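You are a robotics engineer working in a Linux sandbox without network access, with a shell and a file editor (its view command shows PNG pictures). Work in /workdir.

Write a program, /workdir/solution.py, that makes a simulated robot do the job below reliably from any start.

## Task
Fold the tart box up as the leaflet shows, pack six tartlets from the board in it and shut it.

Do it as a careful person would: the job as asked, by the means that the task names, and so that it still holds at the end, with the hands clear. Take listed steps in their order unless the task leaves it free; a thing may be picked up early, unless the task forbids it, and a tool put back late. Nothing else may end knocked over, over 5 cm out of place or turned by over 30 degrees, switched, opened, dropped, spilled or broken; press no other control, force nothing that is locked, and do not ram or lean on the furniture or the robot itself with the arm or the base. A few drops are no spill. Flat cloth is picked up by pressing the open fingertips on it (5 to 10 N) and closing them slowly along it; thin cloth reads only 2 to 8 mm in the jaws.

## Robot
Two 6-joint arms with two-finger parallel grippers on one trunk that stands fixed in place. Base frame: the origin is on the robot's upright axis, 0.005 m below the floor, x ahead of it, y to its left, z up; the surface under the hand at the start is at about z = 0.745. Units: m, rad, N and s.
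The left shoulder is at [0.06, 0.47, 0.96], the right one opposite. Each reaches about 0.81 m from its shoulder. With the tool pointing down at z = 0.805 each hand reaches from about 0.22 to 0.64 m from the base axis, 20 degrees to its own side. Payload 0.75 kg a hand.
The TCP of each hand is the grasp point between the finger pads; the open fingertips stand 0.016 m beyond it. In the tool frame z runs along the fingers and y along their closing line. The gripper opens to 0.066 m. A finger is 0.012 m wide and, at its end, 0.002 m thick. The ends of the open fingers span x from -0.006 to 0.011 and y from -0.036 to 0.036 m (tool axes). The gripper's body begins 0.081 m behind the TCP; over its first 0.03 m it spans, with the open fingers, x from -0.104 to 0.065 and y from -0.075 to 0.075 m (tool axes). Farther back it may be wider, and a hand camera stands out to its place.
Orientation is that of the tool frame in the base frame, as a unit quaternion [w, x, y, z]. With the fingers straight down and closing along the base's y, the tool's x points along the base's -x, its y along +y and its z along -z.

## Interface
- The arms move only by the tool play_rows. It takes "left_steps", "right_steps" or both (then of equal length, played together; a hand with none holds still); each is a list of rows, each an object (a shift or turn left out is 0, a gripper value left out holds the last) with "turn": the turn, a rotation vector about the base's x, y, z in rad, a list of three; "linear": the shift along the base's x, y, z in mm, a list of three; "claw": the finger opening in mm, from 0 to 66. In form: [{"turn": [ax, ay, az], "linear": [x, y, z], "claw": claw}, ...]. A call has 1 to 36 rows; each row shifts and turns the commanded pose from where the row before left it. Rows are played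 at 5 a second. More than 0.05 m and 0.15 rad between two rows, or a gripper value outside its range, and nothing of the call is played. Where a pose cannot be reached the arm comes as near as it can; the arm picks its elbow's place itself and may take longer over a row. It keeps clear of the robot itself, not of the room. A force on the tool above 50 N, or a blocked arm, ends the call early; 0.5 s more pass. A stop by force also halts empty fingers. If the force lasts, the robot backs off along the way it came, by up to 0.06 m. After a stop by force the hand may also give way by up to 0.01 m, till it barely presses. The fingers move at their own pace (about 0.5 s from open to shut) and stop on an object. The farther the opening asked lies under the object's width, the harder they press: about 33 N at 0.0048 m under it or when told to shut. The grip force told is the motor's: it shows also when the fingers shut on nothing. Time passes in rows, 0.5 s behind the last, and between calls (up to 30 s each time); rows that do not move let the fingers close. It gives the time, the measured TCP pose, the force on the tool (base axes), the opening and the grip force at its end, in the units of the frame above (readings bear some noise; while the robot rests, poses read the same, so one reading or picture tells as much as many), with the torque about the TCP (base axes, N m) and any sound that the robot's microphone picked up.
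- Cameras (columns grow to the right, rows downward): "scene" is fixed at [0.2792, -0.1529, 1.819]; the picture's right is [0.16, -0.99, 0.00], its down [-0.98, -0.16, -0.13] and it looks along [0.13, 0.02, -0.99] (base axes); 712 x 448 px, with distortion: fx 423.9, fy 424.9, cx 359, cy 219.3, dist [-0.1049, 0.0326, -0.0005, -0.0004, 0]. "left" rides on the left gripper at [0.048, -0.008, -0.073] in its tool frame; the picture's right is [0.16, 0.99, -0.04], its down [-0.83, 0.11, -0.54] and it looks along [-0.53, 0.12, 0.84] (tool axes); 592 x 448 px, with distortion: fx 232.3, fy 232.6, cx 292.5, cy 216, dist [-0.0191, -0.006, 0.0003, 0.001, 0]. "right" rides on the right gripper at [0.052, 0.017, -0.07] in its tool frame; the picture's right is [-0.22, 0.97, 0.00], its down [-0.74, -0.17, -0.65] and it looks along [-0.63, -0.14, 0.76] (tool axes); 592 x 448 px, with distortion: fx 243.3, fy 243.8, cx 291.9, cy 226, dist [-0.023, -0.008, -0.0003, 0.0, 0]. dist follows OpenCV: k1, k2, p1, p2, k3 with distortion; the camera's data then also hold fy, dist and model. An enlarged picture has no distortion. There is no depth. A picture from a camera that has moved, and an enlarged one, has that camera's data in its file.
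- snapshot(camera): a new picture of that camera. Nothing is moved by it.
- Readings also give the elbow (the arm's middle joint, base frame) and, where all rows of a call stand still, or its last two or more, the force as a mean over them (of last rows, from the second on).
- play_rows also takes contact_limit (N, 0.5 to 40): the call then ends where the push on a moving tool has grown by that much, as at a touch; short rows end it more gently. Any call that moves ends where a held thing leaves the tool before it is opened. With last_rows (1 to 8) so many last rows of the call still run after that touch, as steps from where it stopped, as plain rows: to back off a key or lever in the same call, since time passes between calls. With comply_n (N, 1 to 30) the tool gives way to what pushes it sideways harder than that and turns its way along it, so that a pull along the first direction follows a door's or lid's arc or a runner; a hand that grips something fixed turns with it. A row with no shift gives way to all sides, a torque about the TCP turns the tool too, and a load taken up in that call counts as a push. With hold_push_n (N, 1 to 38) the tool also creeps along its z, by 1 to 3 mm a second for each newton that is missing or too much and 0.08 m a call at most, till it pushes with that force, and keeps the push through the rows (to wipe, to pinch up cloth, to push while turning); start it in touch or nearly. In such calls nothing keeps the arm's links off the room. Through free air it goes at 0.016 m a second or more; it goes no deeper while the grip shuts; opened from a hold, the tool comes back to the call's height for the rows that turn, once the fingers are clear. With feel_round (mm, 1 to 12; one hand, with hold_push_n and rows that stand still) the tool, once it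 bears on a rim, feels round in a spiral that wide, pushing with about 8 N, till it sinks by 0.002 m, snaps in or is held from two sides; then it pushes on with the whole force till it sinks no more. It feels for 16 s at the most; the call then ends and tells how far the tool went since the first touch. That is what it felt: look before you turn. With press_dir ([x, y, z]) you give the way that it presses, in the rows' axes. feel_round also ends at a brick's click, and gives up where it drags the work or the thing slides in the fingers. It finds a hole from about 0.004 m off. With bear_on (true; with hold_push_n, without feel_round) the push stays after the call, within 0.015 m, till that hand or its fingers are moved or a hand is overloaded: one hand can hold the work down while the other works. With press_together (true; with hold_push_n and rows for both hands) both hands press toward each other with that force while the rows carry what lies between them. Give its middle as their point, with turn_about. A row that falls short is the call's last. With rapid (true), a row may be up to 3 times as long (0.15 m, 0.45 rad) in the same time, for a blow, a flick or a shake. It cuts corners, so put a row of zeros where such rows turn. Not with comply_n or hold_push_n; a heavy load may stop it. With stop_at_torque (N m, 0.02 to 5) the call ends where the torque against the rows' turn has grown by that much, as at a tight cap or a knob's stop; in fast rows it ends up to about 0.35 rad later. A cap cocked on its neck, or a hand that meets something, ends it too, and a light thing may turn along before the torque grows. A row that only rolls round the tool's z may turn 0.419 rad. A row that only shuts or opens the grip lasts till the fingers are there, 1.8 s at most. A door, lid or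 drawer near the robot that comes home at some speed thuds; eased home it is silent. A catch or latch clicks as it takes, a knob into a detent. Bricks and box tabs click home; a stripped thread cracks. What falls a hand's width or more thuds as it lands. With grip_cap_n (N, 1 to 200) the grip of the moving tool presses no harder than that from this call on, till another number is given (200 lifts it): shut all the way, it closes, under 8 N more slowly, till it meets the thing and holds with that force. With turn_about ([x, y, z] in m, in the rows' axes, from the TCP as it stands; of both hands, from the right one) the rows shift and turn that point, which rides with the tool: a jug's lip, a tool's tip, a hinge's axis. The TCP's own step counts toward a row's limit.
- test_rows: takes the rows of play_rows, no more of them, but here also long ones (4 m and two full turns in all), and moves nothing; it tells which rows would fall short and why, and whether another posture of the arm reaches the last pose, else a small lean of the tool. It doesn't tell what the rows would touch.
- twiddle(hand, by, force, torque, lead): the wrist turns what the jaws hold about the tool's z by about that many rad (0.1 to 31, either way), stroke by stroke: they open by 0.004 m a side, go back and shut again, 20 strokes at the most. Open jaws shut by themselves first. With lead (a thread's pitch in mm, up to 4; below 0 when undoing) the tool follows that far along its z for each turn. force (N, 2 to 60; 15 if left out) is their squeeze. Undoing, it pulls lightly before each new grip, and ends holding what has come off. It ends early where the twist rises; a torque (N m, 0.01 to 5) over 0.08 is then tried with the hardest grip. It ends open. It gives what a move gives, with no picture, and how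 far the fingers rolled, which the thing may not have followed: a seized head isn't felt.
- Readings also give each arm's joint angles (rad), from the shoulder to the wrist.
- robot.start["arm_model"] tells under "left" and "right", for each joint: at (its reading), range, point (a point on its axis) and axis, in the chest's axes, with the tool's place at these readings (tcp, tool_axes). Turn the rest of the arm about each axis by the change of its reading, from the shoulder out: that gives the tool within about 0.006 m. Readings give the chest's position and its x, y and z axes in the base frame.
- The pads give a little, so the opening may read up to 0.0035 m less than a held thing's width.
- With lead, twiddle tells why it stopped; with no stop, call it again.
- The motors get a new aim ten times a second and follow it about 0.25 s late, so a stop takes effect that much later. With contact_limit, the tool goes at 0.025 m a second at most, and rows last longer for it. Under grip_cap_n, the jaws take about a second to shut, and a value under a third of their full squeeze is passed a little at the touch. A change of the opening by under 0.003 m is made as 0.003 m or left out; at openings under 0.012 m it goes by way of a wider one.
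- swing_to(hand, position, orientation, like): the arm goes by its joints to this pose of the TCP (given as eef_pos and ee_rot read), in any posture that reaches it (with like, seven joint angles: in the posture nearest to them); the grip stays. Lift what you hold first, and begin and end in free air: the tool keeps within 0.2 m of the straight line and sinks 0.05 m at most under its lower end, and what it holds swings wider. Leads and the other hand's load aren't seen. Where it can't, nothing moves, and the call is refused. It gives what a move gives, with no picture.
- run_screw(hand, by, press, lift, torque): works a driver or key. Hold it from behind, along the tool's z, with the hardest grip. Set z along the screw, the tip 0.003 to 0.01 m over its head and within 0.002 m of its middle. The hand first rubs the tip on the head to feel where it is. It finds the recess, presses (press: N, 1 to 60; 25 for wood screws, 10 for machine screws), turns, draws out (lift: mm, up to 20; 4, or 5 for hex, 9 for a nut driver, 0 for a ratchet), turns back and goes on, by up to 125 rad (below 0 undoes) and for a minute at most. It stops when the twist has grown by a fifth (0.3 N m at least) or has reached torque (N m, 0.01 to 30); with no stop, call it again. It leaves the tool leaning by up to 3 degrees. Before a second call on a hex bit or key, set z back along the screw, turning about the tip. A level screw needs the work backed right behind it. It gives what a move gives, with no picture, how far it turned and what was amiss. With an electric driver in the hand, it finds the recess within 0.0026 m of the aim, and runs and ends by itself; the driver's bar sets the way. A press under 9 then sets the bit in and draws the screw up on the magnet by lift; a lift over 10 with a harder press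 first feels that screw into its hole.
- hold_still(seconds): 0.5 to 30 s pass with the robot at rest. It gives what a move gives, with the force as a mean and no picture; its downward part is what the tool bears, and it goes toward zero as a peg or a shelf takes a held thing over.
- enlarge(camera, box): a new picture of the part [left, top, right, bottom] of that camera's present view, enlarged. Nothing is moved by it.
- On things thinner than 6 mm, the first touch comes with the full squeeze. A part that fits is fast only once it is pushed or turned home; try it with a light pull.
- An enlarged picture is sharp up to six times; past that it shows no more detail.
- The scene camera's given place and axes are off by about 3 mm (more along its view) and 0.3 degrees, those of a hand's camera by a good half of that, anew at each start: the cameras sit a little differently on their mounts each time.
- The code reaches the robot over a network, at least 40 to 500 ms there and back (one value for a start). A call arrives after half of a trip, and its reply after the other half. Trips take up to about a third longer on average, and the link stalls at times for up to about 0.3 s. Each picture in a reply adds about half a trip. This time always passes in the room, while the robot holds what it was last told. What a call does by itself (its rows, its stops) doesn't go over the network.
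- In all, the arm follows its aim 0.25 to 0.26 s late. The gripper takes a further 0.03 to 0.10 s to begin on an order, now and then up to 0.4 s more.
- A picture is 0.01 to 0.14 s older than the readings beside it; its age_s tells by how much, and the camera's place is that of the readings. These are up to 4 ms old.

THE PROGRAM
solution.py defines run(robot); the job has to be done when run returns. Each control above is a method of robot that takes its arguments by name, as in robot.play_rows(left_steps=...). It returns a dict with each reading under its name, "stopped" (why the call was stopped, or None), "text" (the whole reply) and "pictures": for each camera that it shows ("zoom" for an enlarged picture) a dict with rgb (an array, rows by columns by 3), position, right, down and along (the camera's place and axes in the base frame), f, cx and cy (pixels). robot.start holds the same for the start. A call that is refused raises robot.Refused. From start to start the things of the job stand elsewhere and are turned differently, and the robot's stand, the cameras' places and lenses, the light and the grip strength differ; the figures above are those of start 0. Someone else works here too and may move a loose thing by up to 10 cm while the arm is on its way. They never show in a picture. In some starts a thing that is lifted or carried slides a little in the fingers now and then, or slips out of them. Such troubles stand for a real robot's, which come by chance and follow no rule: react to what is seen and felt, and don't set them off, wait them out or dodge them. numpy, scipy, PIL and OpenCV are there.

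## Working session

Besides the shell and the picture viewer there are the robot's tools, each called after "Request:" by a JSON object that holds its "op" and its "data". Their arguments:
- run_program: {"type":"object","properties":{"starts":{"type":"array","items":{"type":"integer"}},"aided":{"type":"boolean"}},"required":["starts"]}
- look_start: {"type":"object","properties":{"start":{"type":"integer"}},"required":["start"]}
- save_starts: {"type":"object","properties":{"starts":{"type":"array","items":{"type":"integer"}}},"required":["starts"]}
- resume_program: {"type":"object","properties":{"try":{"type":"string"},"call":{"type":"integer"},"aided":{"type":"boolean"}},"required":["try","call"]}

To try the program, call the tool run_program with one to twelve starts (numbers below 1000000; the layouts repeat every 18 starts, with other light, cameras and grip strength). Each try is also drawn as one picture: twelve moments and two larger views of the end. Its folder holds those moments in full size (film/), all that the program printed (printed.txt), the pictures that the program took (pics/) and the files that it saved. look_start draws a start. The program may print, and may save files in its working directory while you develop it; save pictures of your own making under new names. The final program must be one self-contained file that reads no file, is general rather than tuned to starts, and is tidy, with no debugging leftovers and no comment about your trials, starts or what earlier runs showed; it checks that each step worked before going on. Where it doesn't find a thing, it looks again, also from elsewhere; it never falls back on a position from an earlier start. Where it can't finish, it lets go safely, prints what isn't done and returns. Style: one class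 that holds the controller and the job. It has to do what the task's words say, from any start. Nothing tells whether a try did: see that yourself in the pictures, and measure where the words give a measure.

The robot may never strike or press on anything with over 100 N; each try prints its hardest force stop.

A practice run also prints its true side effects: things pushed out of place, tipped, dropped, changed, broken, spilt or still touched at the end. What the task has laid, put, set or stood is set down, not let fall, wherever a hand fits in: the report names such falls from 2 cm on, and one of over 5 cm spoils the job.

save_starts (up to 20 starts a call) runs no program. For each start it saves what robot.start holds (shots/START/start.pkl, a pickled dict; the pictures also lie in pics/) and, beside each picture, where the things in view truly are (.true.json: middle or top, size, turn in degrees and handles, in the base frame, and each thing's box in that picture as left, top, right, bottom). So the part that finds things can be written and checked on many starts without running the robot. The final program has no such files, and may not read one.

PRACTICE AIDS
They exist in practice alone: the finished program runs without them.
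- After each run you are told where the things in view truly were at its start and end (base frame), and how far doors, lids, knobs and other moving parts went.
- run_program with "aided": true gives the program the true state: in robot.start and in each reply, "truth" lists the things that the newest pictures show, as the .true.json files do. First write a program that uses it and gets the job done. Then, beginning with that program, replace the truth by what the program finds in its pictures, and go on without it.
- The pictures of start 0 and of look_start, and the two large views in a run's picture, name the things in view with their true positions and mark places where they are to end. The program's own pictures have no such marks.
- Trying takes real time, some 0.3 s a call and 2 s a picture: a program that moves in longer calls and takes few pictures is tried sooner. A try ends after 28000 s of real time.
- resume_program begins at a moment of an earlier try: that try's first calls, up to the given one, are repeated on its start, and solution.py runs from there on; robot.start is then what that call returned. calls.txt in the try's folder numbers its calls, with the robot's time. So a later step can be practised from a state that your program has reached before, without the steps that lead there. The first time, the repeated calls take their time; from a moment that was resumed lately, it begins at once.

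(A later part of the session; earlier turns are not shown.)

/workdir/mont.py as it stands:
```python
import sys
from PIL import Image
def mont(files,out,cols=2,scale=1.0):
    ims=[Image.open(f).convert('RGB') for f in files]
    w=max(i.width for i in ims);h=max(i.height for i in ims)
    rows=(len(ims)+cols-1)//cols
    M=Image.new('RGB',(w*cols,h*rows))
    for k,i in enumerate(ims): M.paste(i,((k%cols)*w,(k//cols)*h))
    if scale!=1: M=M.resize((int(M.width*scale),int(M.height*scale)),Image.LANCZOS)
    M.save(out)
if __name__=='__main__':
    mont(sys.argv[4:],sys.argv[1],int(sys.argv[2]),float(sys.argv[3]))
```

View /tmp/a.png

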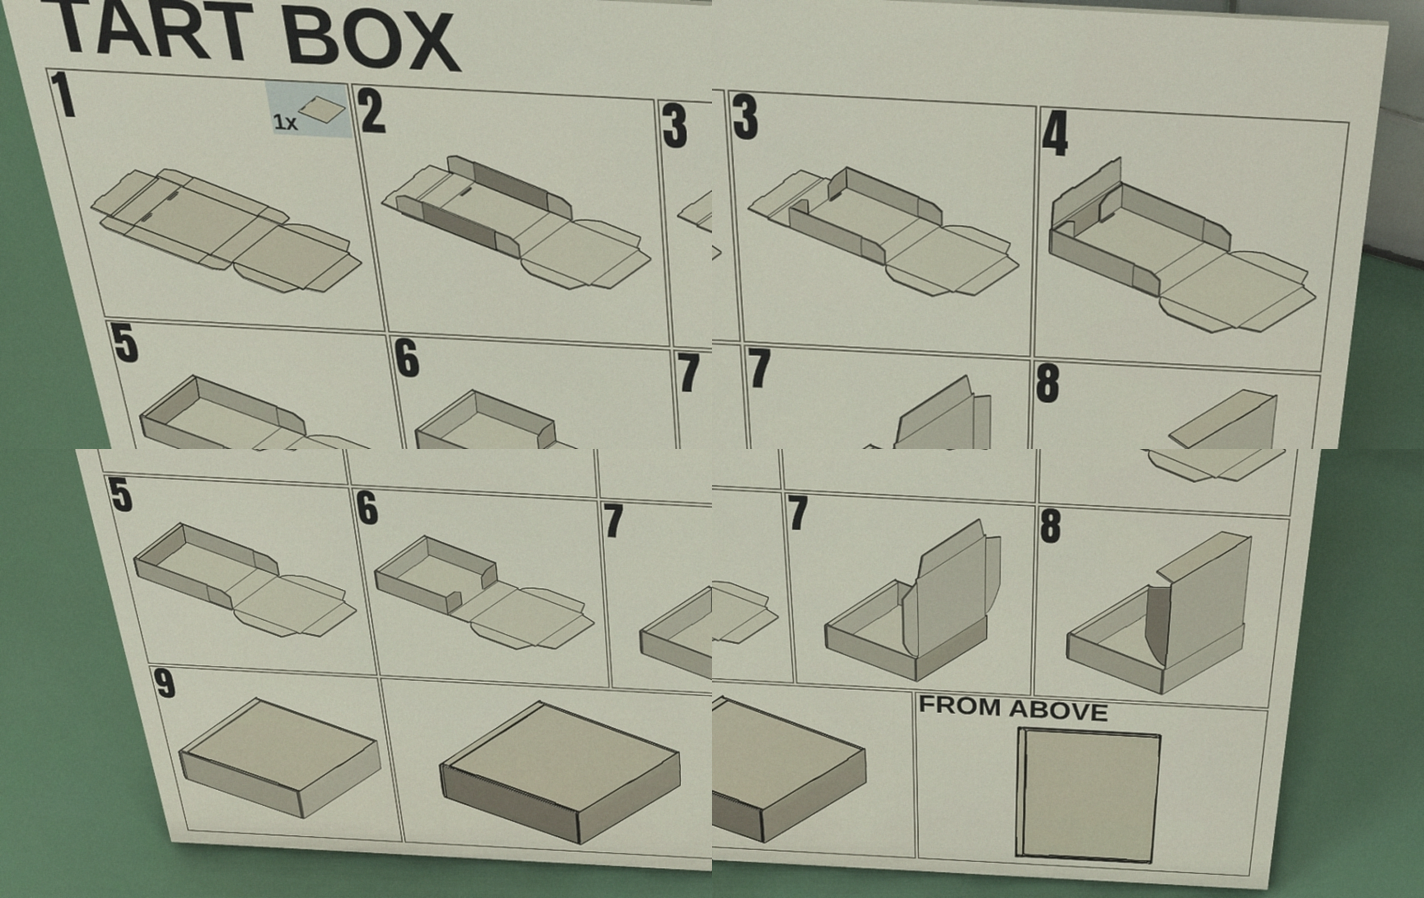

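View /tmp/b.png

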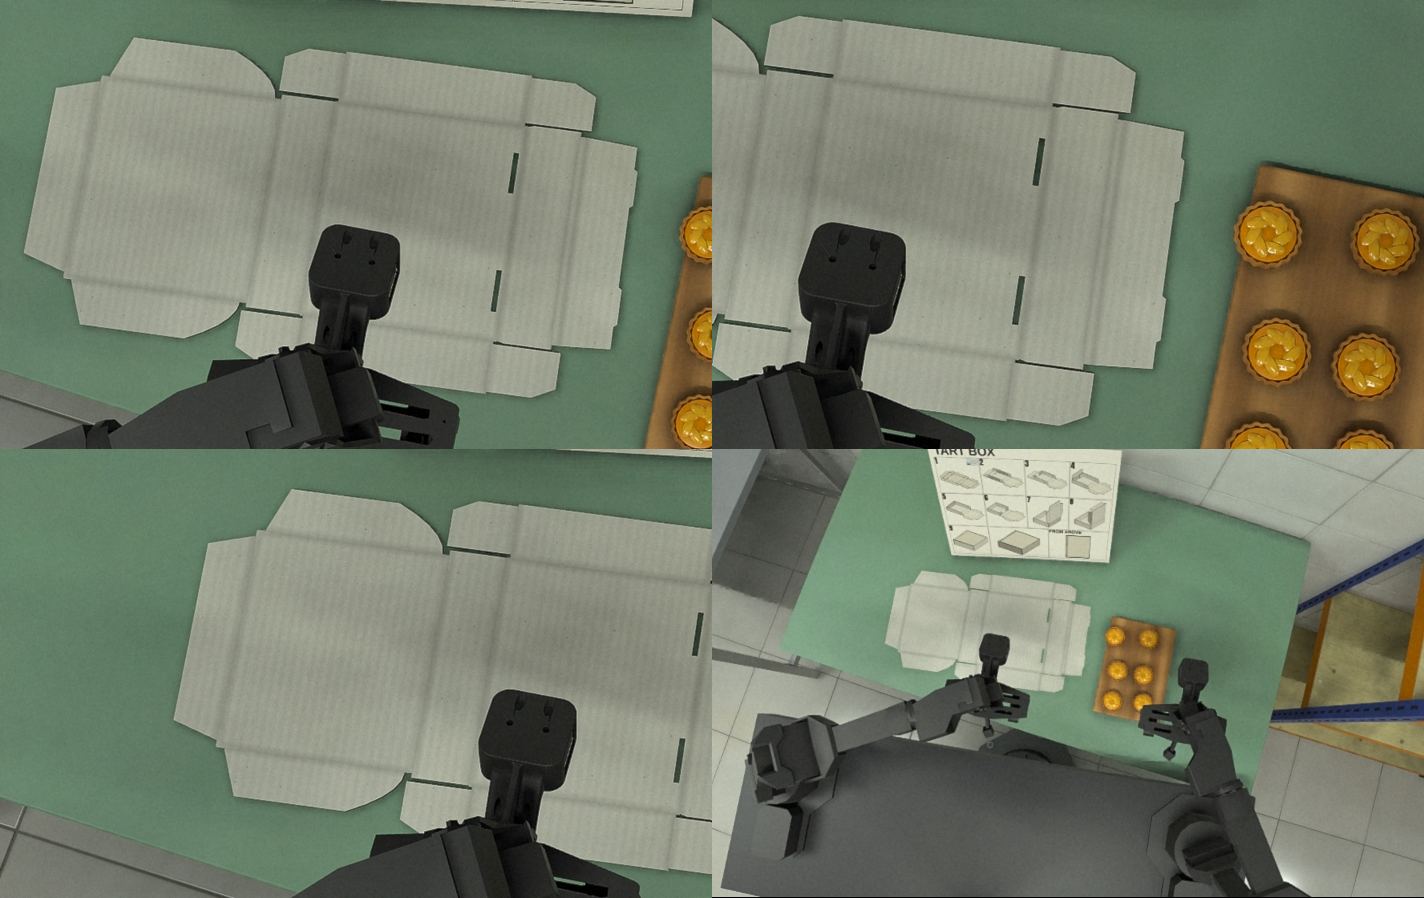

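```bash
cd /workdir && python3 mont.py /tmp/a.png 3 0.8 $(for i in 0 1 2 3 4 5 6 7 8; do echo shots/$i/pics/000_scene.png; done); python3 mont.py /tmp/b.png 3 0.8 $(for i in 9 10 11 12 13 14 15 16 17; do echo shots/$i/pics/000_scene.png; done); cat shots/0/pics/000_scene.true.json; python3 - <<'EOF'
import json,pickle
for i in range(18):
    T=json.load(open(f'/workdir/shots/{i}/pics/000_scene.true.json'))
    s=pickle.load(open(f'/workdir/shots/{i}/start.pkl','rb'))
    if isinstance(T,dict): T=T.get('things',T)
    print(i,s['left_eef_pos'],s['right_eef_pos'],s['chest position'],s['pictures']['scene']['position'],s['pictures']['scene']['f'])
    for t in T:
        if t['name'] in('tart box','board') or 'tart' not in t['name']: print('   ',t)
    print('   ',[ (t['size']) for t in T if t['name']=='tartlet'], len(T))
EOF
```

```text
{"time_s": 0.0, "things": [{"name": "tart box", "centre": [0.489, 0.026, 0.746], "size": [0.193, 0.173, 0.003], "yaw": 1.0, "tilt": 0, "foot_top_z": [0.745, 0.748], "box": [264, 142, 341, 224]}, {"name": "tartlet", "centre": [0.425, -0.313, 0.768], "size": [0.05, 0.05, 0.022], "yaw": 105.0, "tilt": 0, "foot_top_z": [0.757, 0.778], "box": [422, 216, 442, 236]}, {"name": "tart box inside", "top": [0.489, 0.028, 0.748], "size": [0.166, 0.136], "yaw": 1.0}, {"name": "tartlet", "centre": [0.349, -0.245, 0.768], "size": [0.05, 0.05, 0.022], "yaw": 62.0, "tilt": 0, "foot_top_z": [0.757, 0.778], "box": [389, 242, 411, 263]}, {"name": "tartlet", "centre": [0.51, -0.229, 0.768], "size": [0.05, 0.05, 0.022], "yaw": 155.0, "tilt": 0, "foot_top_z": [0.757, 0.778], "box": [393, 178, 414, 198]}, {"name": "tartlet", "centre": [0.356, -0.321, 0.768], "size": [0.05, 0.05, 0.022], "yaw": 125.0, "tilt": 0, "foot_top_z": [0.757, 0.778], "box": [421, 244, 441, 264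]}, {"name": "tartlet", "centre": [0.518, -0.314, 0.768], "size": [0.05, 0.05, 0.022], "yaw": 135.0, "tilt": 0, "foot_top_z": [0.757, 0.778], "box": [427, 180, 447, 200]}, {"name": "tartlet", "centre": [0.426, -0.248, 0.768], "size": [0.05, 0.05, 0.022], "yaw": 60.0, "tilt": 0, "foot_top_z": [0.757, 0.778], "box": [396, 211, 416, 232]}, {"name": "tart box left side", "centre": [0.369, 0.024, 0.746], "moves": "turns", "axis": [-0.02, 1.0, 0.0], "pivot": [0.392, 0.024, 0.746], "now": 0.0, "shut_open": [90.0, 0.0], "box": [264, 215, 329, 242]}, {"name": "tart box left front ear", "centre": [0.372, -0.089, 0.746], "handles": [[0.382, -0.111, 0.746]], "moves": "turns", "axis": [-1.0, -0.02, 0.0], "pivot": [0.37, -0.06, 0.746], "now": -0.0, "shut_open": [90.0, 0.0], "box": [327, 225, 353, 244]}, {"name": "board", "centre": [0.438, -0.294, 0.751], "size": [0.17, 0.25, 0.012], "yaw": 87.0, "tilt": 0, "foot_top_z": [0.745, 0.757], "box": [380, 167, 465, 274]}, {"name": "tart box left back ear", "centre": [0.366, 0.133, 0.746], "handles": [[0.376, 0.154, 0.746]], "moves": "turns", "axis": [1.0, 0.02, 0.0], "pivot": [0.366, 0.107, 0.746], "now": 0.0, "shut_open": [90.0, 0.0], "box": [243, 213, 265, 230]}, {"name": "tart box front wall", "centre": [0.491, -0.084, 0.746], "moves": "turns", "axis": [-1.0, -0.02, 0.0], "pivot": [0.491, -0.06, 0.746], "now": -0.0, "shut_open": [90.0, 0.0], "box": [330, 150, 360, 227]}, {"name": "tart box wall top", "centre": [0.492, -0.111, 0.746], "moves": "turns", "axis": [-1.0, -0.02, 0.0], "pivot": [0.492, -0.107, 0.746], "now": -0.0, "shut_open": [90.0, 0.0], "box": [349, 154, 362, 226]}, {"name": "tart box back wall", "centre": [0.486, 0.137, 0.746], "moves": "turns", "axis": [1.0, 0.02, 0.0], "pivot": [0.487, 0.113, 0.746], "now": -0.0, "shut_open":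 [90.0, 0.0], "box": [246, 140, 276, 215]}, {"name": "tart box inner wall", "centre": [0.493, -0.137, 0.746], "handles": [[0.493, -0.152, 0.746]], "moves": "turns", "axis": [-1.0, -0.02, 0.0], "pivot": [0.492, -0.114, 0.746], "now": 0.0, "shut_open": [90.0, 0.0], "box": [352, 155, 379, 226]}]}0 [0.2874, -0.0044, 0.9847] [0.3042, -0.3474, 0.9883] [-0.0002, 0.0001, 0.9601] [ 0.2792 -0.1529  1.819 ] 423.9
    {'name': 'tart box', 'centre': [0.489, 0.026, 0.746], 'size': [0.193, 0.173, 0.003], 'yaw': 1.0, 'tilt': 0, 'foot_top_z': [0.745, 0.748], 'box': [264, 142, 341, 224]}
    {'name': 'board', 'centre': [0.438, -0.294, 0.751], 'size': [0.17, 0.25, 0.012], 'yaw': 87.0, 'tilt': 0, 'foot_top_z': [0.745, 0.757], 'box': [380, 167, 465, 274]}
    [[0.05, 0.05, 0.022], [0.05, 0.05, 0.022], [0.05, 0.05, 0.022], [0.05, 0.05, 0.022], [0.05, 0.05, 0.022], [0.05, 0.05, 0.022]] 16
1 [0.3478, 0.0527, 0.9637] [0.4586, -0.3882, 0.9854] [0.0001, -0.0001, 0.96] [ 0.1088 -0.2224  1.8082] 442.7
    {'name': 'tart box', 'centre': [0.391, 0.235, 0.742], 'size': [0.193, 0.173, 0.003], 'yaw': 10.0, 'tilt': 0, 'foot_top_z': [0.74, 0.743], 'box': [258, 146, 331, 206]}
    {'name': 'board', 'centre': [0.388, -0.228, 0.746], 'size': [0.17, 0.25, 0.012], 'yaw': 83.0, 'tilt': 0, 'foot_top_z': [0.74, 0.752], 'box': [385, 213, 504, 331]}
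    [[0.05, 0.05, 0.022], [0.05, 0.05, 0.022], [0.05, 0.05, 0.022], [0.05, 0.05, 0.022], [0.05, 0.05, 0.022], [0.05, 0.05, 0.022]] 16
2 [0.287, -0.0149, 0.9447] [0.3787, -0.4283, 1.0102] [-0.0, -0.0, 0.9601] [0.2338 0.3051 1.7664] 408.8
    {'name': 'tart box', 'centre': [0.428, 0.078, 0.745], 'size': [0.193, 0.173, 0.003], 'yaw': -5.0, 'tilt': 0, 'foot_top_z': [0.744, 0.747], 'box': [280, 207, 378, 297]}
    {'name': 'board', 'centre': [0.453, -0.285, 0.75], 'size': [0.17, 0.25, 0.012], 'yaw': -111.0, 'tilt': 0, 'foot_top_z': [0.744, 0.756], 'box': [323, 92, 426, 175]}
    [[0.05, 0.05, 0.022], [0.05, 0.05, 0.022], [0.05, 0.05, 0.022], [0.05, 0.05, 0.022], [0.05, 0.05, 0.022], [0.05, 0.05, 0.022]] 16
3 [0.3526, 0.003, 0.9921] [0.3852, -0.3214, 1.0335] [-0.0002, 0.0, 0.9599] [0.2936 0.018  1.8258] 519.2
    {'name': 'tart box', 'centre': [0.477, 0.078, 0.749], 'size': [0.193, 0.173, 0.003], 'yaw': -29.0, 'tilt': 0, 'foot_top_z': [0.748, 0.751], 'box': [244, 210, 326, 311]}
    {'name': 'board', 'centre': [0.411, -0.25, 0.754], 'size': [0.17, 0.25, 0.012], 'yaw': 87.0, 'tilt': 0, 'foot_top_z': [0.748, 0.76], 'box': [369, 130, 499, 267]}
    [[0.05, 0.05, 0.022], [0.05, 0.05, 0.022], [0.05, 0.05, 0.022], [0.05, 0.05, 0.022], [0.05, 0.05, 0.022], [0.05, 0.05, 0.022]] 16
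4 [0.3572, 0.2164, 0.9833] [0.3408, -0.0864, 0.9833] [0.0, 0.0, 0.9601] [0.0597 0.0778 1.7797] 557.4
    {'name': 'tart box', 'centre': [0.302, 0.248, 0.744], 'size': [0.193, 0.173, 0.003], 'yaw': 10.0, 'tilt': 0, 'foot_top_z': [0.742, 0.745], 'box': [243, 186, 335, 288]}
    {'name': 'board', 'centre': [0.384, -0.094, 0.748], 'size': [0.17, 0.25, 0.012], 'yaw': -12.0, 'tilt': 0, 'foot_top_z': [0.742, 0.754], 'box': [394, 157, 539, 278]}
    [[0.05, 0.05, 0.022], [0.05, 0.05, 0.022], [0.05, 0.05, 0.022], [0.05, 0.05, 0.022], [0.05, 0.05, 0.022], [0.05, 0.05, 0.022]] 16
5 [0.3503, 0.0365, 0.9719] [0.3563, -0.3082, 1.0204] [-0.0001, 0.0001, 0.9601] [0.1072 0.0414 1.784 ] 511.1
    {'name': 'tart box', 'centre': [0.286, 0.109, 0.734], 'size': [0.193, 0.173, 0.003], 'yaw': -36.0, 'tilt': 0, 'foot_top_z': [0.733, 0.736], 'box': [237, 207, 349, 301]}
    {'name': 'board', 'centre': [0.358, -0.232, 0.739], 'size': [0.17, 0.25, 0.012], 'yaw': -8.0, 'tilt': 0, 'foot_top_z': [0.733, 0.745], 'box': [375, 127, 504, 220]}
    [[0.05, 0.05, 0.022], [0.05, 0.05, 0.022], [0.05, 0.05, 0.022], [0.05, 0.05, 0.022], [0.05, 0.05, 0.022], [0.05, 0.05, 0.022]] 16
6 [0.3911, 0.2153, 0.9651] [0.3269, -0.134, 1.0187] [0.0001, 0.0, 0.96] [0.1405 0.2933 1.7691] 573.5
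    {'name': 'tart box', 'centre': [0.462, 0.301, 0.735], 'size': [0.193, 0.173, 0.003], 'yaw': -6.0, 'tilt': 0, 'foot_top_z': [0.734, 0.737], 'box': [208, 191, 326, 312]}
    {'name': 'board', 'centre': [0.396, -0.104, 0.74], 'size': [0.17, 0.25, 0.012], 'yaw': 142.0, 'tilt': 0, 'foot_top_z': [0.734, 0.746], 'box': [401, 139, 541, 248]}
    [[0.05, 0.05, 0.022], [0.05, 0.05, 0.022], [0.05, 0.05, 0.022], [0.05, 0.05, 0.022], [0.05, 0.05, 0.022], [0.05, 0.05, 0.022]] 16
7 [0.3506, 0.0392, 1.0057] [0.4363, -0.3436, 0.9663] [0.0001, -0.0, 0.9599] [ 0.1508 -0.0543  1.7895] 533.4
    {'name': 'tart box', 'centre': [0.356, 0.135, 0.743], 'size': [0.193, 0.173, 0.003], 'yaw': 5.0, 'tilt': 0, 'foot_top_z': [0.741, 0.744], 'box': [239, 172, 342, 263]}
    {'name': 'board', 'centre': [0.457, -0.204, 0.747], 'size': [0.17, 0.25, 0.012], 'yaw': -71.0, 'tilt': 0, 'foot_top_z': [0.741, 0.753], 'box': [419, 141, 515, 267]}
    [[0.05, 0.05, 0.022], [0.05, 0.05, 0.022], [0.05, 0.05, 0.022], [0.05, 0.05, 0.022], [0.05, 0.05, 0.022], [0.05, 0.05, 0.022]] 16
8 [0.2845, 0.0505, 1.0368] [0.3642, -0.3125, 0.9959] [-0.0001, 0.0001, 0.96] [-0.0657  0.0899  2.0889] 567.8
    {'name': 'tart box', 'centre': [0.432, 0.131, 0.743], 'size': [0.193, 0.173, 0.003], 'yaw': -31.0, 'tilt': 0, 'foot_top_z': [0.742, 0.745], 'box': [269, 184, 346, 276]}
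    {'name': 'board', 'centre': [0.354, -0.221, 0.748], 'size': [0.17, 0.25, 0.012], 'yaw': -161.0, 'tilt': 0, 'foot_top_z': [0.742, 0.754], 'box': [398, 189, 515, 289]}
    [[0.05, 0.05, 0.022], [0.05, 0.05, 0.022], [0.05, 0.05, 0.022], [0.05, 0.05, 0.022], [0.05, 0.05, 0.022], [0.05, 0.05, 0.022]] 16
9 [0.3616, 0.2088, 1.0058] [0.3341, -0.1133, 1.0141] [0.0002, -0.0002, 0.9598] [0.1083 0.1598 1.8509] 556.6
    {'name': 'tart box', 'centre': [0.326, 0.29, 0.748], 'size': [0.193, 0.173, 0.003], 'yaw': 47.0, 'tilt': 0, 'foot_top_z': [0.747, 0.75], 'box': [202, 238, 322, 345]}
    {'name': 'board', 'centre': [0.42, -0.068, 0.753], 'size': [0.17, 0.25, 0.012], 'yaw': -177.0, 'tilt': 0, 'foot_top_z': [0.747, 0.759], 'box': [337, 124, 479, 241]}
    [[0.05, 0.05, 0.022], [0.05, 0.05, 0.022], [0.05, 0.05, 0.022], [0.05, 0.05, 0.022], [0.05, 0.05, 0.022], [0.05, 0.05, 0.022]] 16
10 [0.2835, 0.0549, 1.0593] [0.4368, -0.2529, 0.9801] [0.0001, -0.0001, 0.9599] [ 0.0591 -0.0753  1.7801] 500.3
    {'name': 'tart box', 'centre': [0.417, 0.221, 0.74], 'size': [0.193, 0.173, 0.003], 'yaw': 24.0, 'tilt': 0, 'foot_top_z': [0.738, 0.741], 'box': [243, 151, 322, 231]}
    {'name': 'board', 'centre': [0.409, -0.19, 0.744], 'size': [0.17, 0.25, 0.012], 'yaw': -155.0, 'tilt': 0, 'foot_top_z': [0.738, 0.75], 'box': [394, 208, 521, 295]}
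    [[0.05, 0.05, 0.022], [0.05, 0.05, 0.022], [0.05, 0.05, 0.022], [0.05, 0.05, 0.022], [0.05, 0.05, 0.022], [0.05, 0.05, 0.022]] 16
11 [0.4413, 0.4063, 1.0215] [0.345, -0.0657, 0.9792] [-0.0001, 0.0, 0.96] [-0.1345  0.0056  1.4963] 389.7
    {'name': 'tart box', 'centre': [0.281, 0.369, 0.748], 'size': [0.193, 0.173, 0.003], 'yaw': 6.0, 'tilt': 0, 'foot_top_z': [0.747, 0.75], 'box': [188, 219, 274, 283]}
    {'name': 'box leaflet', 'centre': [0.6, 0.385, 0.88], 'size': [0.42, 0.193, 0.265], 'yaw': -87.0, 'tilt': 0, 'foot_top_z': [0.747, 1.012], 'box': [155, 54, 339, 183]}
    {'name': 'board', 'centre': [0.432, 0.008, 0.753], 'size': [0.17, 0.25, 0.012], 'yaw': -88.0, 'tilt': 0, 'foot_top_z': [0.747, 0.759], 'box': [355, 169, 433, 256]}
    [[0.05, 0.05, 0.022], [0.05, 0.05, 0.022], [0.05, 0.05, 0.022], [0.05, 0.05, 0.022], [0.05, 0.05, 0.022], [0.05, 0.05, 0.022]] 16
12 [0.2858, 0.039, 1.0347] [0.3456, -0.2345, 1.0168] [0.0001, -0.0, 0.9601] [0.2794 0.3638 1.8341] 363.0
    {'name': 'tart box', 'centre': [0.401, 0.203, 0.748], 'size': [0.193, 0.173, 0.003], 'yaw': 17.0, 'tilt': 0, 'foot_top_z': [0.747, 0.75], 'box': [311, 221, 384, 287]}
    {'name': 'board', 'centre': [0.479, -0.18, 0.753], 'size': [0.17, 0.25, 0.012], 'yaw': -45.0, 'tilt': 0, 'foot_top_z': [0.747, 0.759], 'box': [336, 106, 421, 173]}
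    [[0.05, 0.05, 0.022], [0.05, 0.05, 0.022], [0.05, 0.05, 0.022], [0.05, 0.05, 0.022], [0.05, 0.05, 0.022], [0.05, 0.05, 0.022]] 16
13 [0.3767, 0.1788, 0.9922] [0.3294, -0.1259, 1.0382] [0.0, -0.0001, 0.9599] [0.1195 0.1564 1.7409] 515.5
    {'name': 'tart box', 'centre': [0.41, 0.185, 0.734], 'size': [0.193, 0.173, 0.003], 'yaw': 2.0, 'tilt': 0, 'foot_top_z': [0.733, 0.736], 'box': [241, 236, 345, 348]}
    [[0.05, 0.05, 0.022], [0.05, 0.05, 0.022], [0.05, 0.05, 0.022], [0.05, 0.05, 0.022], [0.05, 0.05, 0.022], [0.05, 0.05, 0.022]] 16
14 [0.3524, 0.0175, 1.0] [0.4063, -0.3481, 1.0414] [0.0002, -0.0002, 0.9601] [-0.0485 -0.1127  2.0971] 573.5
    {'name': 'tart box', 'centre': [0.361, 0.138, 0.742], 'size': [0.193, 0.173, 0.003], 'yaw': -7.0, 'tilt': 0, 'foot_top_z': [0.741, 0.744], 'box': [258, 207, 349, 283]}
    {'name': 'board', 'centre': [0.323, -0.219, 0.747], 'size': [0.17, 0.25, 0.012], 'yaw': 170.0, 'tilt': 0, 'foot_top_z': [0.741, 0.753], 'box': [383, 233, 503, 336]}
    [[0.05, 0.05, 0.022], [0.05, 0.05, 0.022], [0.05, 0.05, 0.022], [0.05, 0.05, 0.022], [0.05, 0.05, 0.022], [0.05, 0.05, 0.022]] 16
15 [0.3317, 0.122, 0.9916] [0.348, -0.2316, 1.0515] [-0.0, -0.0001, 0.9602] [-0.0277 -0.0604  2.0646] 567.8
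    {'name': 'tart box', 'centre': [0.407, 0.137, 0.733], 'size': [0.193, 0.173, 0.003], 'yaw': -8.0, 'tilt': 0, 'foot_top_z': [0.732, 0.735], 'box': [261, 237, 356, 319]}
    [[0.05, 0.05, 0.022], [0.05, 0.05, 0.022], [0.05, 0.05, 0.022], [0.05, 0.05, 0.022], [0.05, 0.05, 0.022], [0.05, 0.05, 0.022]] 16
16 [0.3064, 0.177, 1.0765] [0.2709, -0.0988, 1.0621] [0.0, 0.0, 0.9602] [0.2134 0.2928 1.8745] 479.3
    {'name': 'tart box', 'centre': [0.372, 0.431, 0.75], 'size': [0.193, 0.173, 0.003], 'yaw': -5.0, 'tilt': 0, 'foot_top_z': [0.749, 0.752], 'box': [223, 219, 322, 326]}
    {'name': 'board', 'centre': [0.41, -0.069, 0.755], 'size': [0.17, 0.25, 0.012], 'yaw': -65.0, 'tilt': 0, 'foot_top_z': [0.749, 0.761], 'box': [391, 102, 506, 212]}
    [[0.05, 0.05, 0.022], [0.05, 0.05, 0.022], [0.05, 0.05, 0.022], [0.05, 0.05, 0.022], [0.05, 0.05, 0.022], [0.05, 0.05, 0.022]] 16
17 [0.3242, 0.1423, 1.0185] [0.2808, -0.0661, 1.0614] [0.0001, -0.0, 0.9598] [0.0847 0.526  2.0664] 530.6
    {'name': 'tart box', 'centre': [0.432, 0.257, 0.732], 'size': [0.193, 0.173, 0.003], 'yaw': 14.0, 'tilt': 0, 'foot_top_z': [0.731, 0.734], 'box': [274, 207, 369, 292]}
    {'name': 'board', 'centre': [0.474, -0.059, 0.737], 'size': [0.17, 0.25, 0.012], 'yaw': -71.0, 'tilt': 0, 'foot_top_z': [0.731, 0.743], 'box': [329, 117, 433, 184]}
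    [[0.05, 0.05, 0.022], [0.05, 0.05, 0.022], [0.05, 0.05, 0.022], [0.05, 0.05, 0.022], [0.05, 0.05, 0.022], [0.05, 0.05, 0.022]] 16
```

View /tmp/a.png

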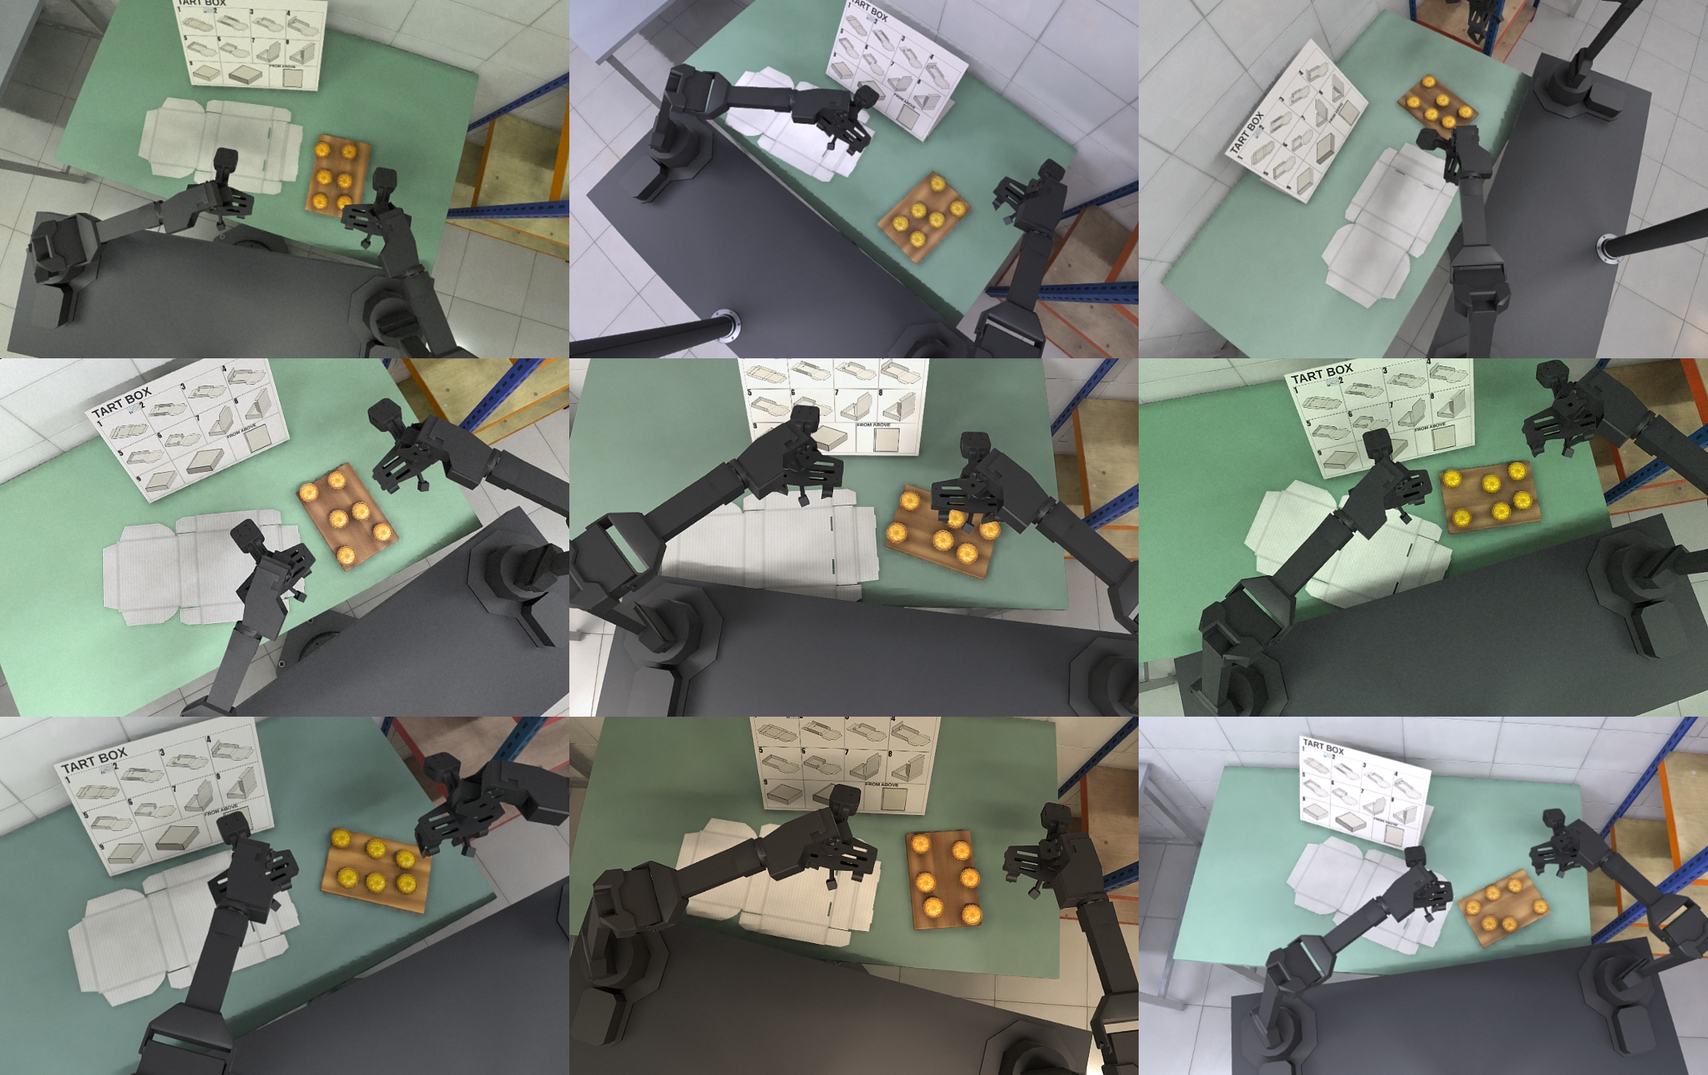

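View /tmp/b.png

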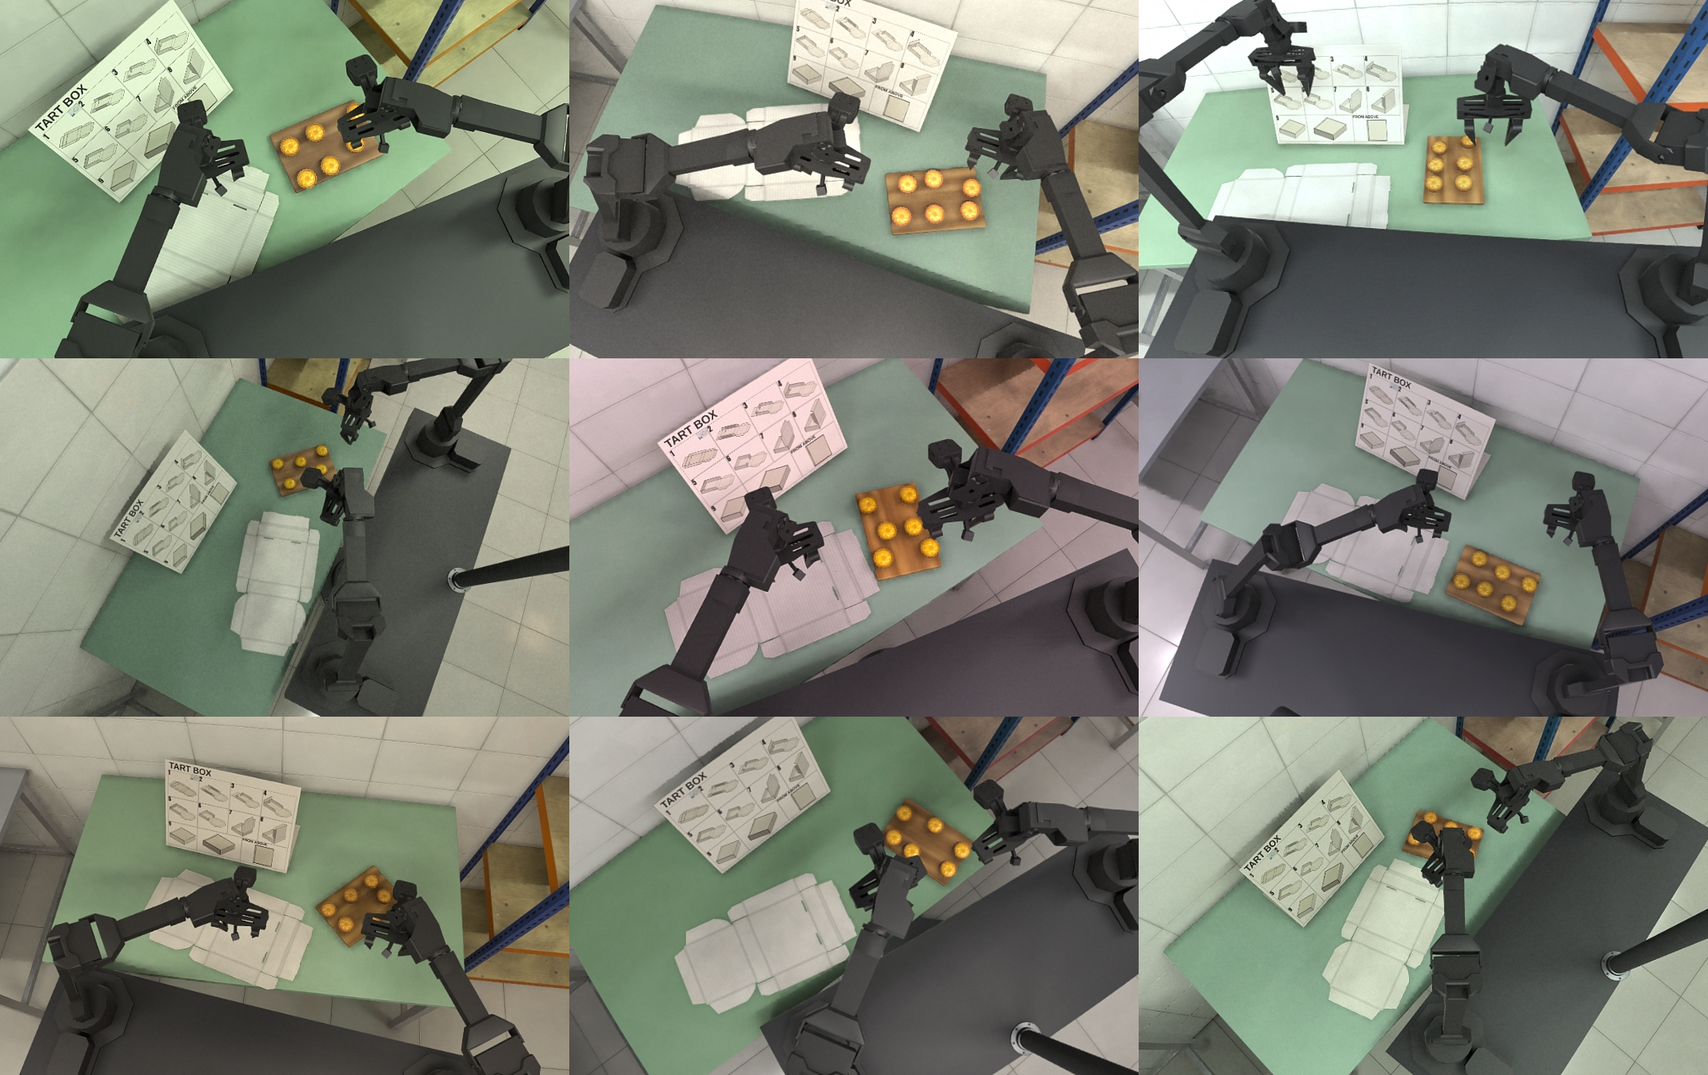

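```bash
cd /workdir && python3 -m pip list 2>/dev/null; which gcc g++ cc; python3 - <<'EOF'
import json,pickle,numpy as np,collections
D=collections.defaultdict(list)
for i in range(18):
    al={}
    for c in ('scene','left','right'):
        T=json.load(open(f'/workdir/shots/{i}/pics/000_{c}.true.json'))['things']
        for t in T: al[t['name']]=t
    b=al['tart box']; c=np.array(b['centre'])
    # yaw refine
    a=np.array(al['tart box back wall']['pivot'])-np.array(al['tart box inner wall']['pivot']) if 'tart box back wall' in al and 'tart box inner wall' in al else None
    y=np.radians(b['yaw']) if a is None else np.arctan2(a[1],a[0])-np.pi/2
    R=np.array([[np.cos(y),-np.sin(y),0],[np.sin(y),np.cos(y),0],[0,0,1]])
    for n,t in al.items():
        if 'pivot' in t:
            D[n].append(np.r_[(np.array(t['centre'])-c)@R,(np.array(t['pivot'])-c)@R,np.array(t['axis'])@R/1000,(np.array(t.get('handles',[c])[0])-c)@R,np.array(t['shut_open'])/1000,t['now']/1000])
        elif n not in('tartlet','tart box','tart box inside'):
            print(i,n,np.round((np.array(t.get('centre',t.get('top')))-c)@R,3),t.get('size'),t['yaw']-b['yaw'])
np.set_printoptions(suppress=True,linewidth=200,precision=1)
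for n,v in D.items(): print(n.ljust(28),len(v),np.mean(v,0)*1000)
EOF
```

```text
0 board [-0.058 -0.319  0.005] [0.17, 0.25, 0.012] 86.0
1 board [-0.083 -0.455  0.004] [0.17, 0.25, 0.012] 73.0
2 board [ 0.057 -0.359  0.005] [0.17, 0.25, 0.012] -106.0
3 board [ 0.101 -0.319  0.005] [0.17, 0.25, 0.012] 116.0
4 board [ 0.019 -0.351  0.004] [0.17, 0.25, 0.012] -22.0
5 board [ 0.26  -0.233  0.005] [0.17, 0.25, 0.012] 28.0
6 board [-0.023 -0.41   0.005] [0.17, 0.25, 0.012] 148.0
7 board [ 0.071 -0.347  0.004] [0.17, 0.25, 0.012] -76.0
8 board [ 0.114 -0.342  0.005] [0.17, 0.25, 0.012] -130.0
9 board [-0.198 -0.313  0.005] [0.17, 0.25, 0.012] -224.0
10 board [-0.174 -0.373  0.004] [0.17, 0.25, 0.012] -179.0
11 box leaflet [ 0.319 -0.017  0.132] [0.42, 0.193, 0.265] -93.0
11 board [ 0.112 -0.375  0.005] [0.17, 0.25, 0.012] -94.0
12 board [-0.037 -0.389  0.005] [0.17, 0.25, 0.012] -62.0
14 board [ 0.006 -0.359  0.005] [0.17, 0.25, 0.012] 177.0
16 board [ 0.081 -0.495  0.005] [0.17, 0.25, 0.012] -60.0
17 board [-0.037 -0.317  0.005] [0.17, 0.25, 0.012] -85.0
tart box left side           15 [-120.3    0.1    0.   -96.7    0.1    0.     0.     1.     0.     0.     0.     0.    90.     0.     0. ]
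tart box left front ear      15 [-120.1 -112.3    0.  -120.9  -83.1    0.    -1.     0.     0.  -110.7 -135.1    0.    90.     0.     0. ]
tart box left back ear       7 [-120.2  109.6    0.  -121.    83.1    0.     1.     0.     0.  -110.4  129.8    0.    90.     0.     0. ]
tart box front wall          18 [  -0.2 -110.3    0.    -0.2  -86.4    0.    -1.     0.     0.     0.     0.     0.    90.     0.     0. ]
tart box wall top            17 [  -0.1 -137.1    0.    -0.1 -133.5    0.    -1.     0.     0.     0.     0.     0.    90.     0.     0. ]
tart box back wall           8 [ -0.1 110.5   0.   -0.   86.6   0.    1.   -0.    0.    0.    0.    0.   90.    0.    0. ]
tart box inner wall          17 [  -0.3 -163.6    0.    -0.3 -140.5    0.    -1.     0.     0.    -0.3 -178.8    0.    90.     0.     0. ]
tart box right front ear     13 [ 119.8 -112.5    0.   120.4  -83.3    0.    -1.     0.     0.   115.3 -135.1    0.    90.     0.     0. ]
tart box right side          13 [120.   -0.    0.   96.4   0.1   0.   -0.   -1.    0.    0.    0.    0.   90.    0.    0. ]
tart box right back ear      3 [119.8 109.9   0.  120.9  83.1   0.    1.   -0.    0.  115.6 130.    0.   90.    0.    0. ]
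tart box right lid wing      1 [110.5 218.7   0.   93.  215.5   0.   -0.   -1.    0.  123.6 229.3   0.   90.    0.    0. ]which: no gcc in (/usr/local/sbin:/usr/local/bin:/usr/sbin:/usr/bin:/sbin:/bin)
which: no g++ in (/usr/local/sbin:/usr/local/bin:/usr/sbin:/usr/bin:/sbin:/bin)
which: no cc in (/usr/local/sbin:/usr/local/bin:/usr/sbin:/usr/bin:/sbin:/bin)
```

```bash
cd /workdir && python3 -V; for m in numpy scipy PIL cv2 matplotlib numba mujoco torch sklearn skimage; do python3 -c "import $m; print('$m', $m.__version__)" 2>&1 | tail -1; done; df -h /workdir /tmp
```

```text
Python 3.13.15
numpy 2.3.5
scipy 1.16.1
PIL 12.3.0
cv2 4.12.0
ModuleNotFoundError: No module named 'matplotlib'
ModuleNotFoundError: No module named 'numba'
mujoco 3.10.0
ModuleNotFoundError: No module named 'torch'
ModuleNotFoundError: No module named 'sklearn'
ModuleNotFoundError: No module named 'skimage'
Filesystem      Size  Used Avail Use% Mounted on
/dev/vda        252G  1.4G   80G   2% /
/dev/vda        252G  1.4G   80G   2% /
```

View /workdir/runs/001_start0/film.png

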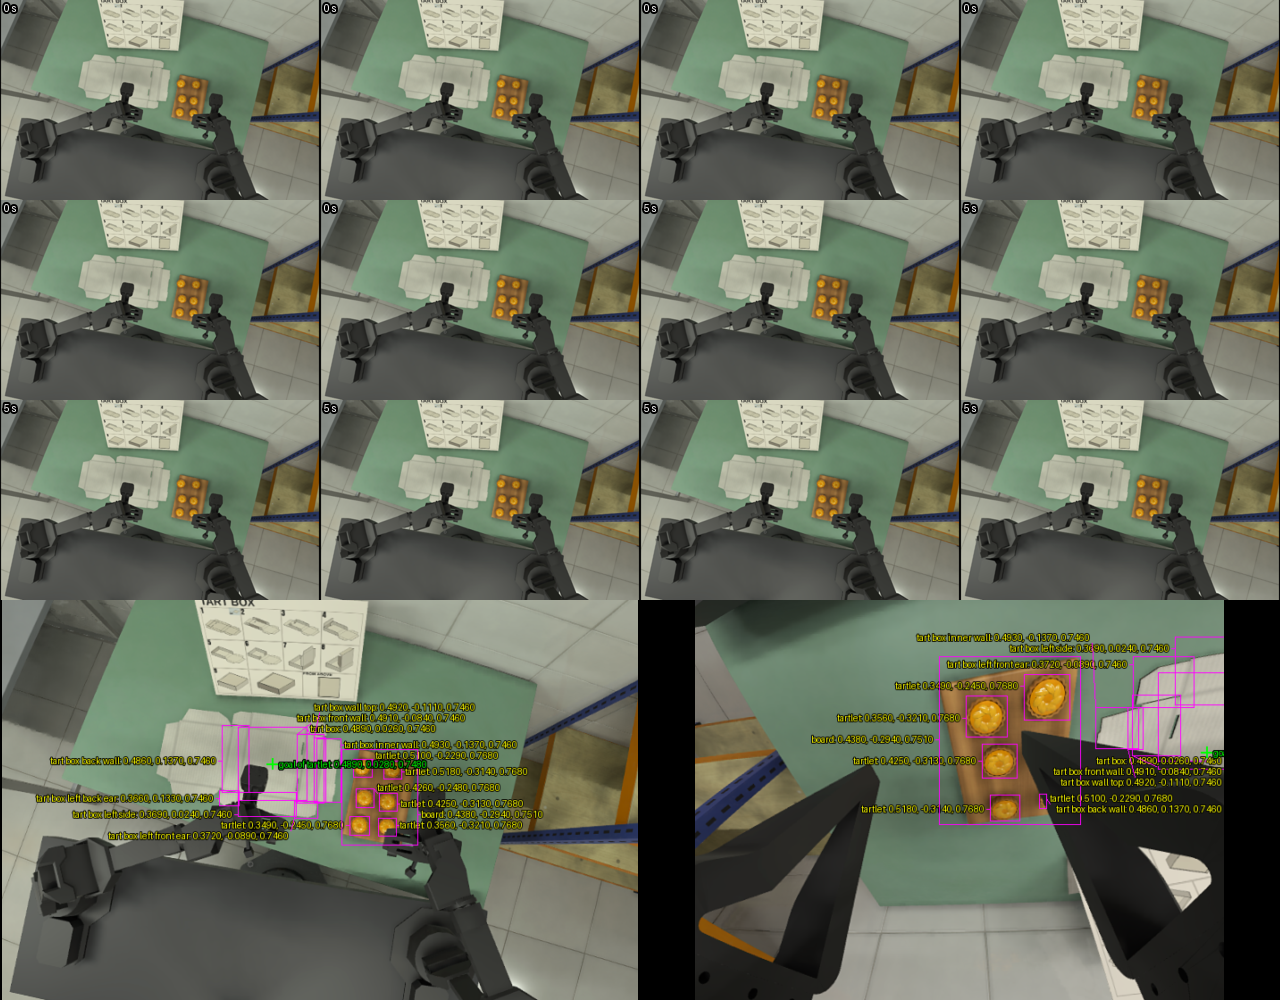

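```bash
cd /workdir
cat > solution.py <<'EOF'
import time, numpy as np
def run(robot):
    def show(tag,r,t0):
        print(tag,'t',r['time'],'real %.1f'%(time.time()-t0),r['left_eef_pos'],r['left_ee_rot'],r['left_contact_force'],r['left_finger_gap'],r['stopped'],list(r['pictures'].keys()),len(r.get('truth',[])))
    def go(tag,rows,**k):
        t0=time.time(); r=robot.play_rows(left_steps=rows,**k); show(tag,r,t0); return r
    show('start',robot.start,time.time())
    r=go('y+200',[{'linear':[0,20,0]}]*10); print(r['text']); print(r.keys())
    go('still',[{'linear':[0,0,0]}]*2)
    go('x+50',[{'linear':[10,0,0]}]*5)
    for i in range(4): go('x+1',[{'linear':[1,0,0]}])
    for i in range(4): go('x-1',[{'linear':[-1,0,0]}])
    go('z-100',[{'linear':[0,0,-20]}]*5)
    for i in range(4): go('z+1',[{'linear':[0,0,1]}])
    go('z+96',[{'linear':[0,0,24]}]*4)
    go('y+300',[{'linear':[0,30,0]}]*14)
    t0=time.time(); r=robot.snapshot(camera='scene'); show('snap',r,t0); print([t['name'] for t in r['truth']])
    t0=time.time(); r=robot.snapshot(camera='left'); show('snap',r,t0); print([t['name'] for t in r['truth']])
    t0=time.time(); r=robot.enlarge(camera='scene',box=[170,110,385,260]); show('snap',r,t0); print(r['truth'])
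    t0=time.time(); r=robot.hold_still(seconds=1); show('hold',r,t0); print([t['name'] for t in r['truth']])
    t0=time.time(); r=robot.test_rows(left_steps=[{'linear':[300,0,0]},{'linear':[300,0,0]}]); print(r, time.time()-t0)
EOF
```

```text
(no output)
```

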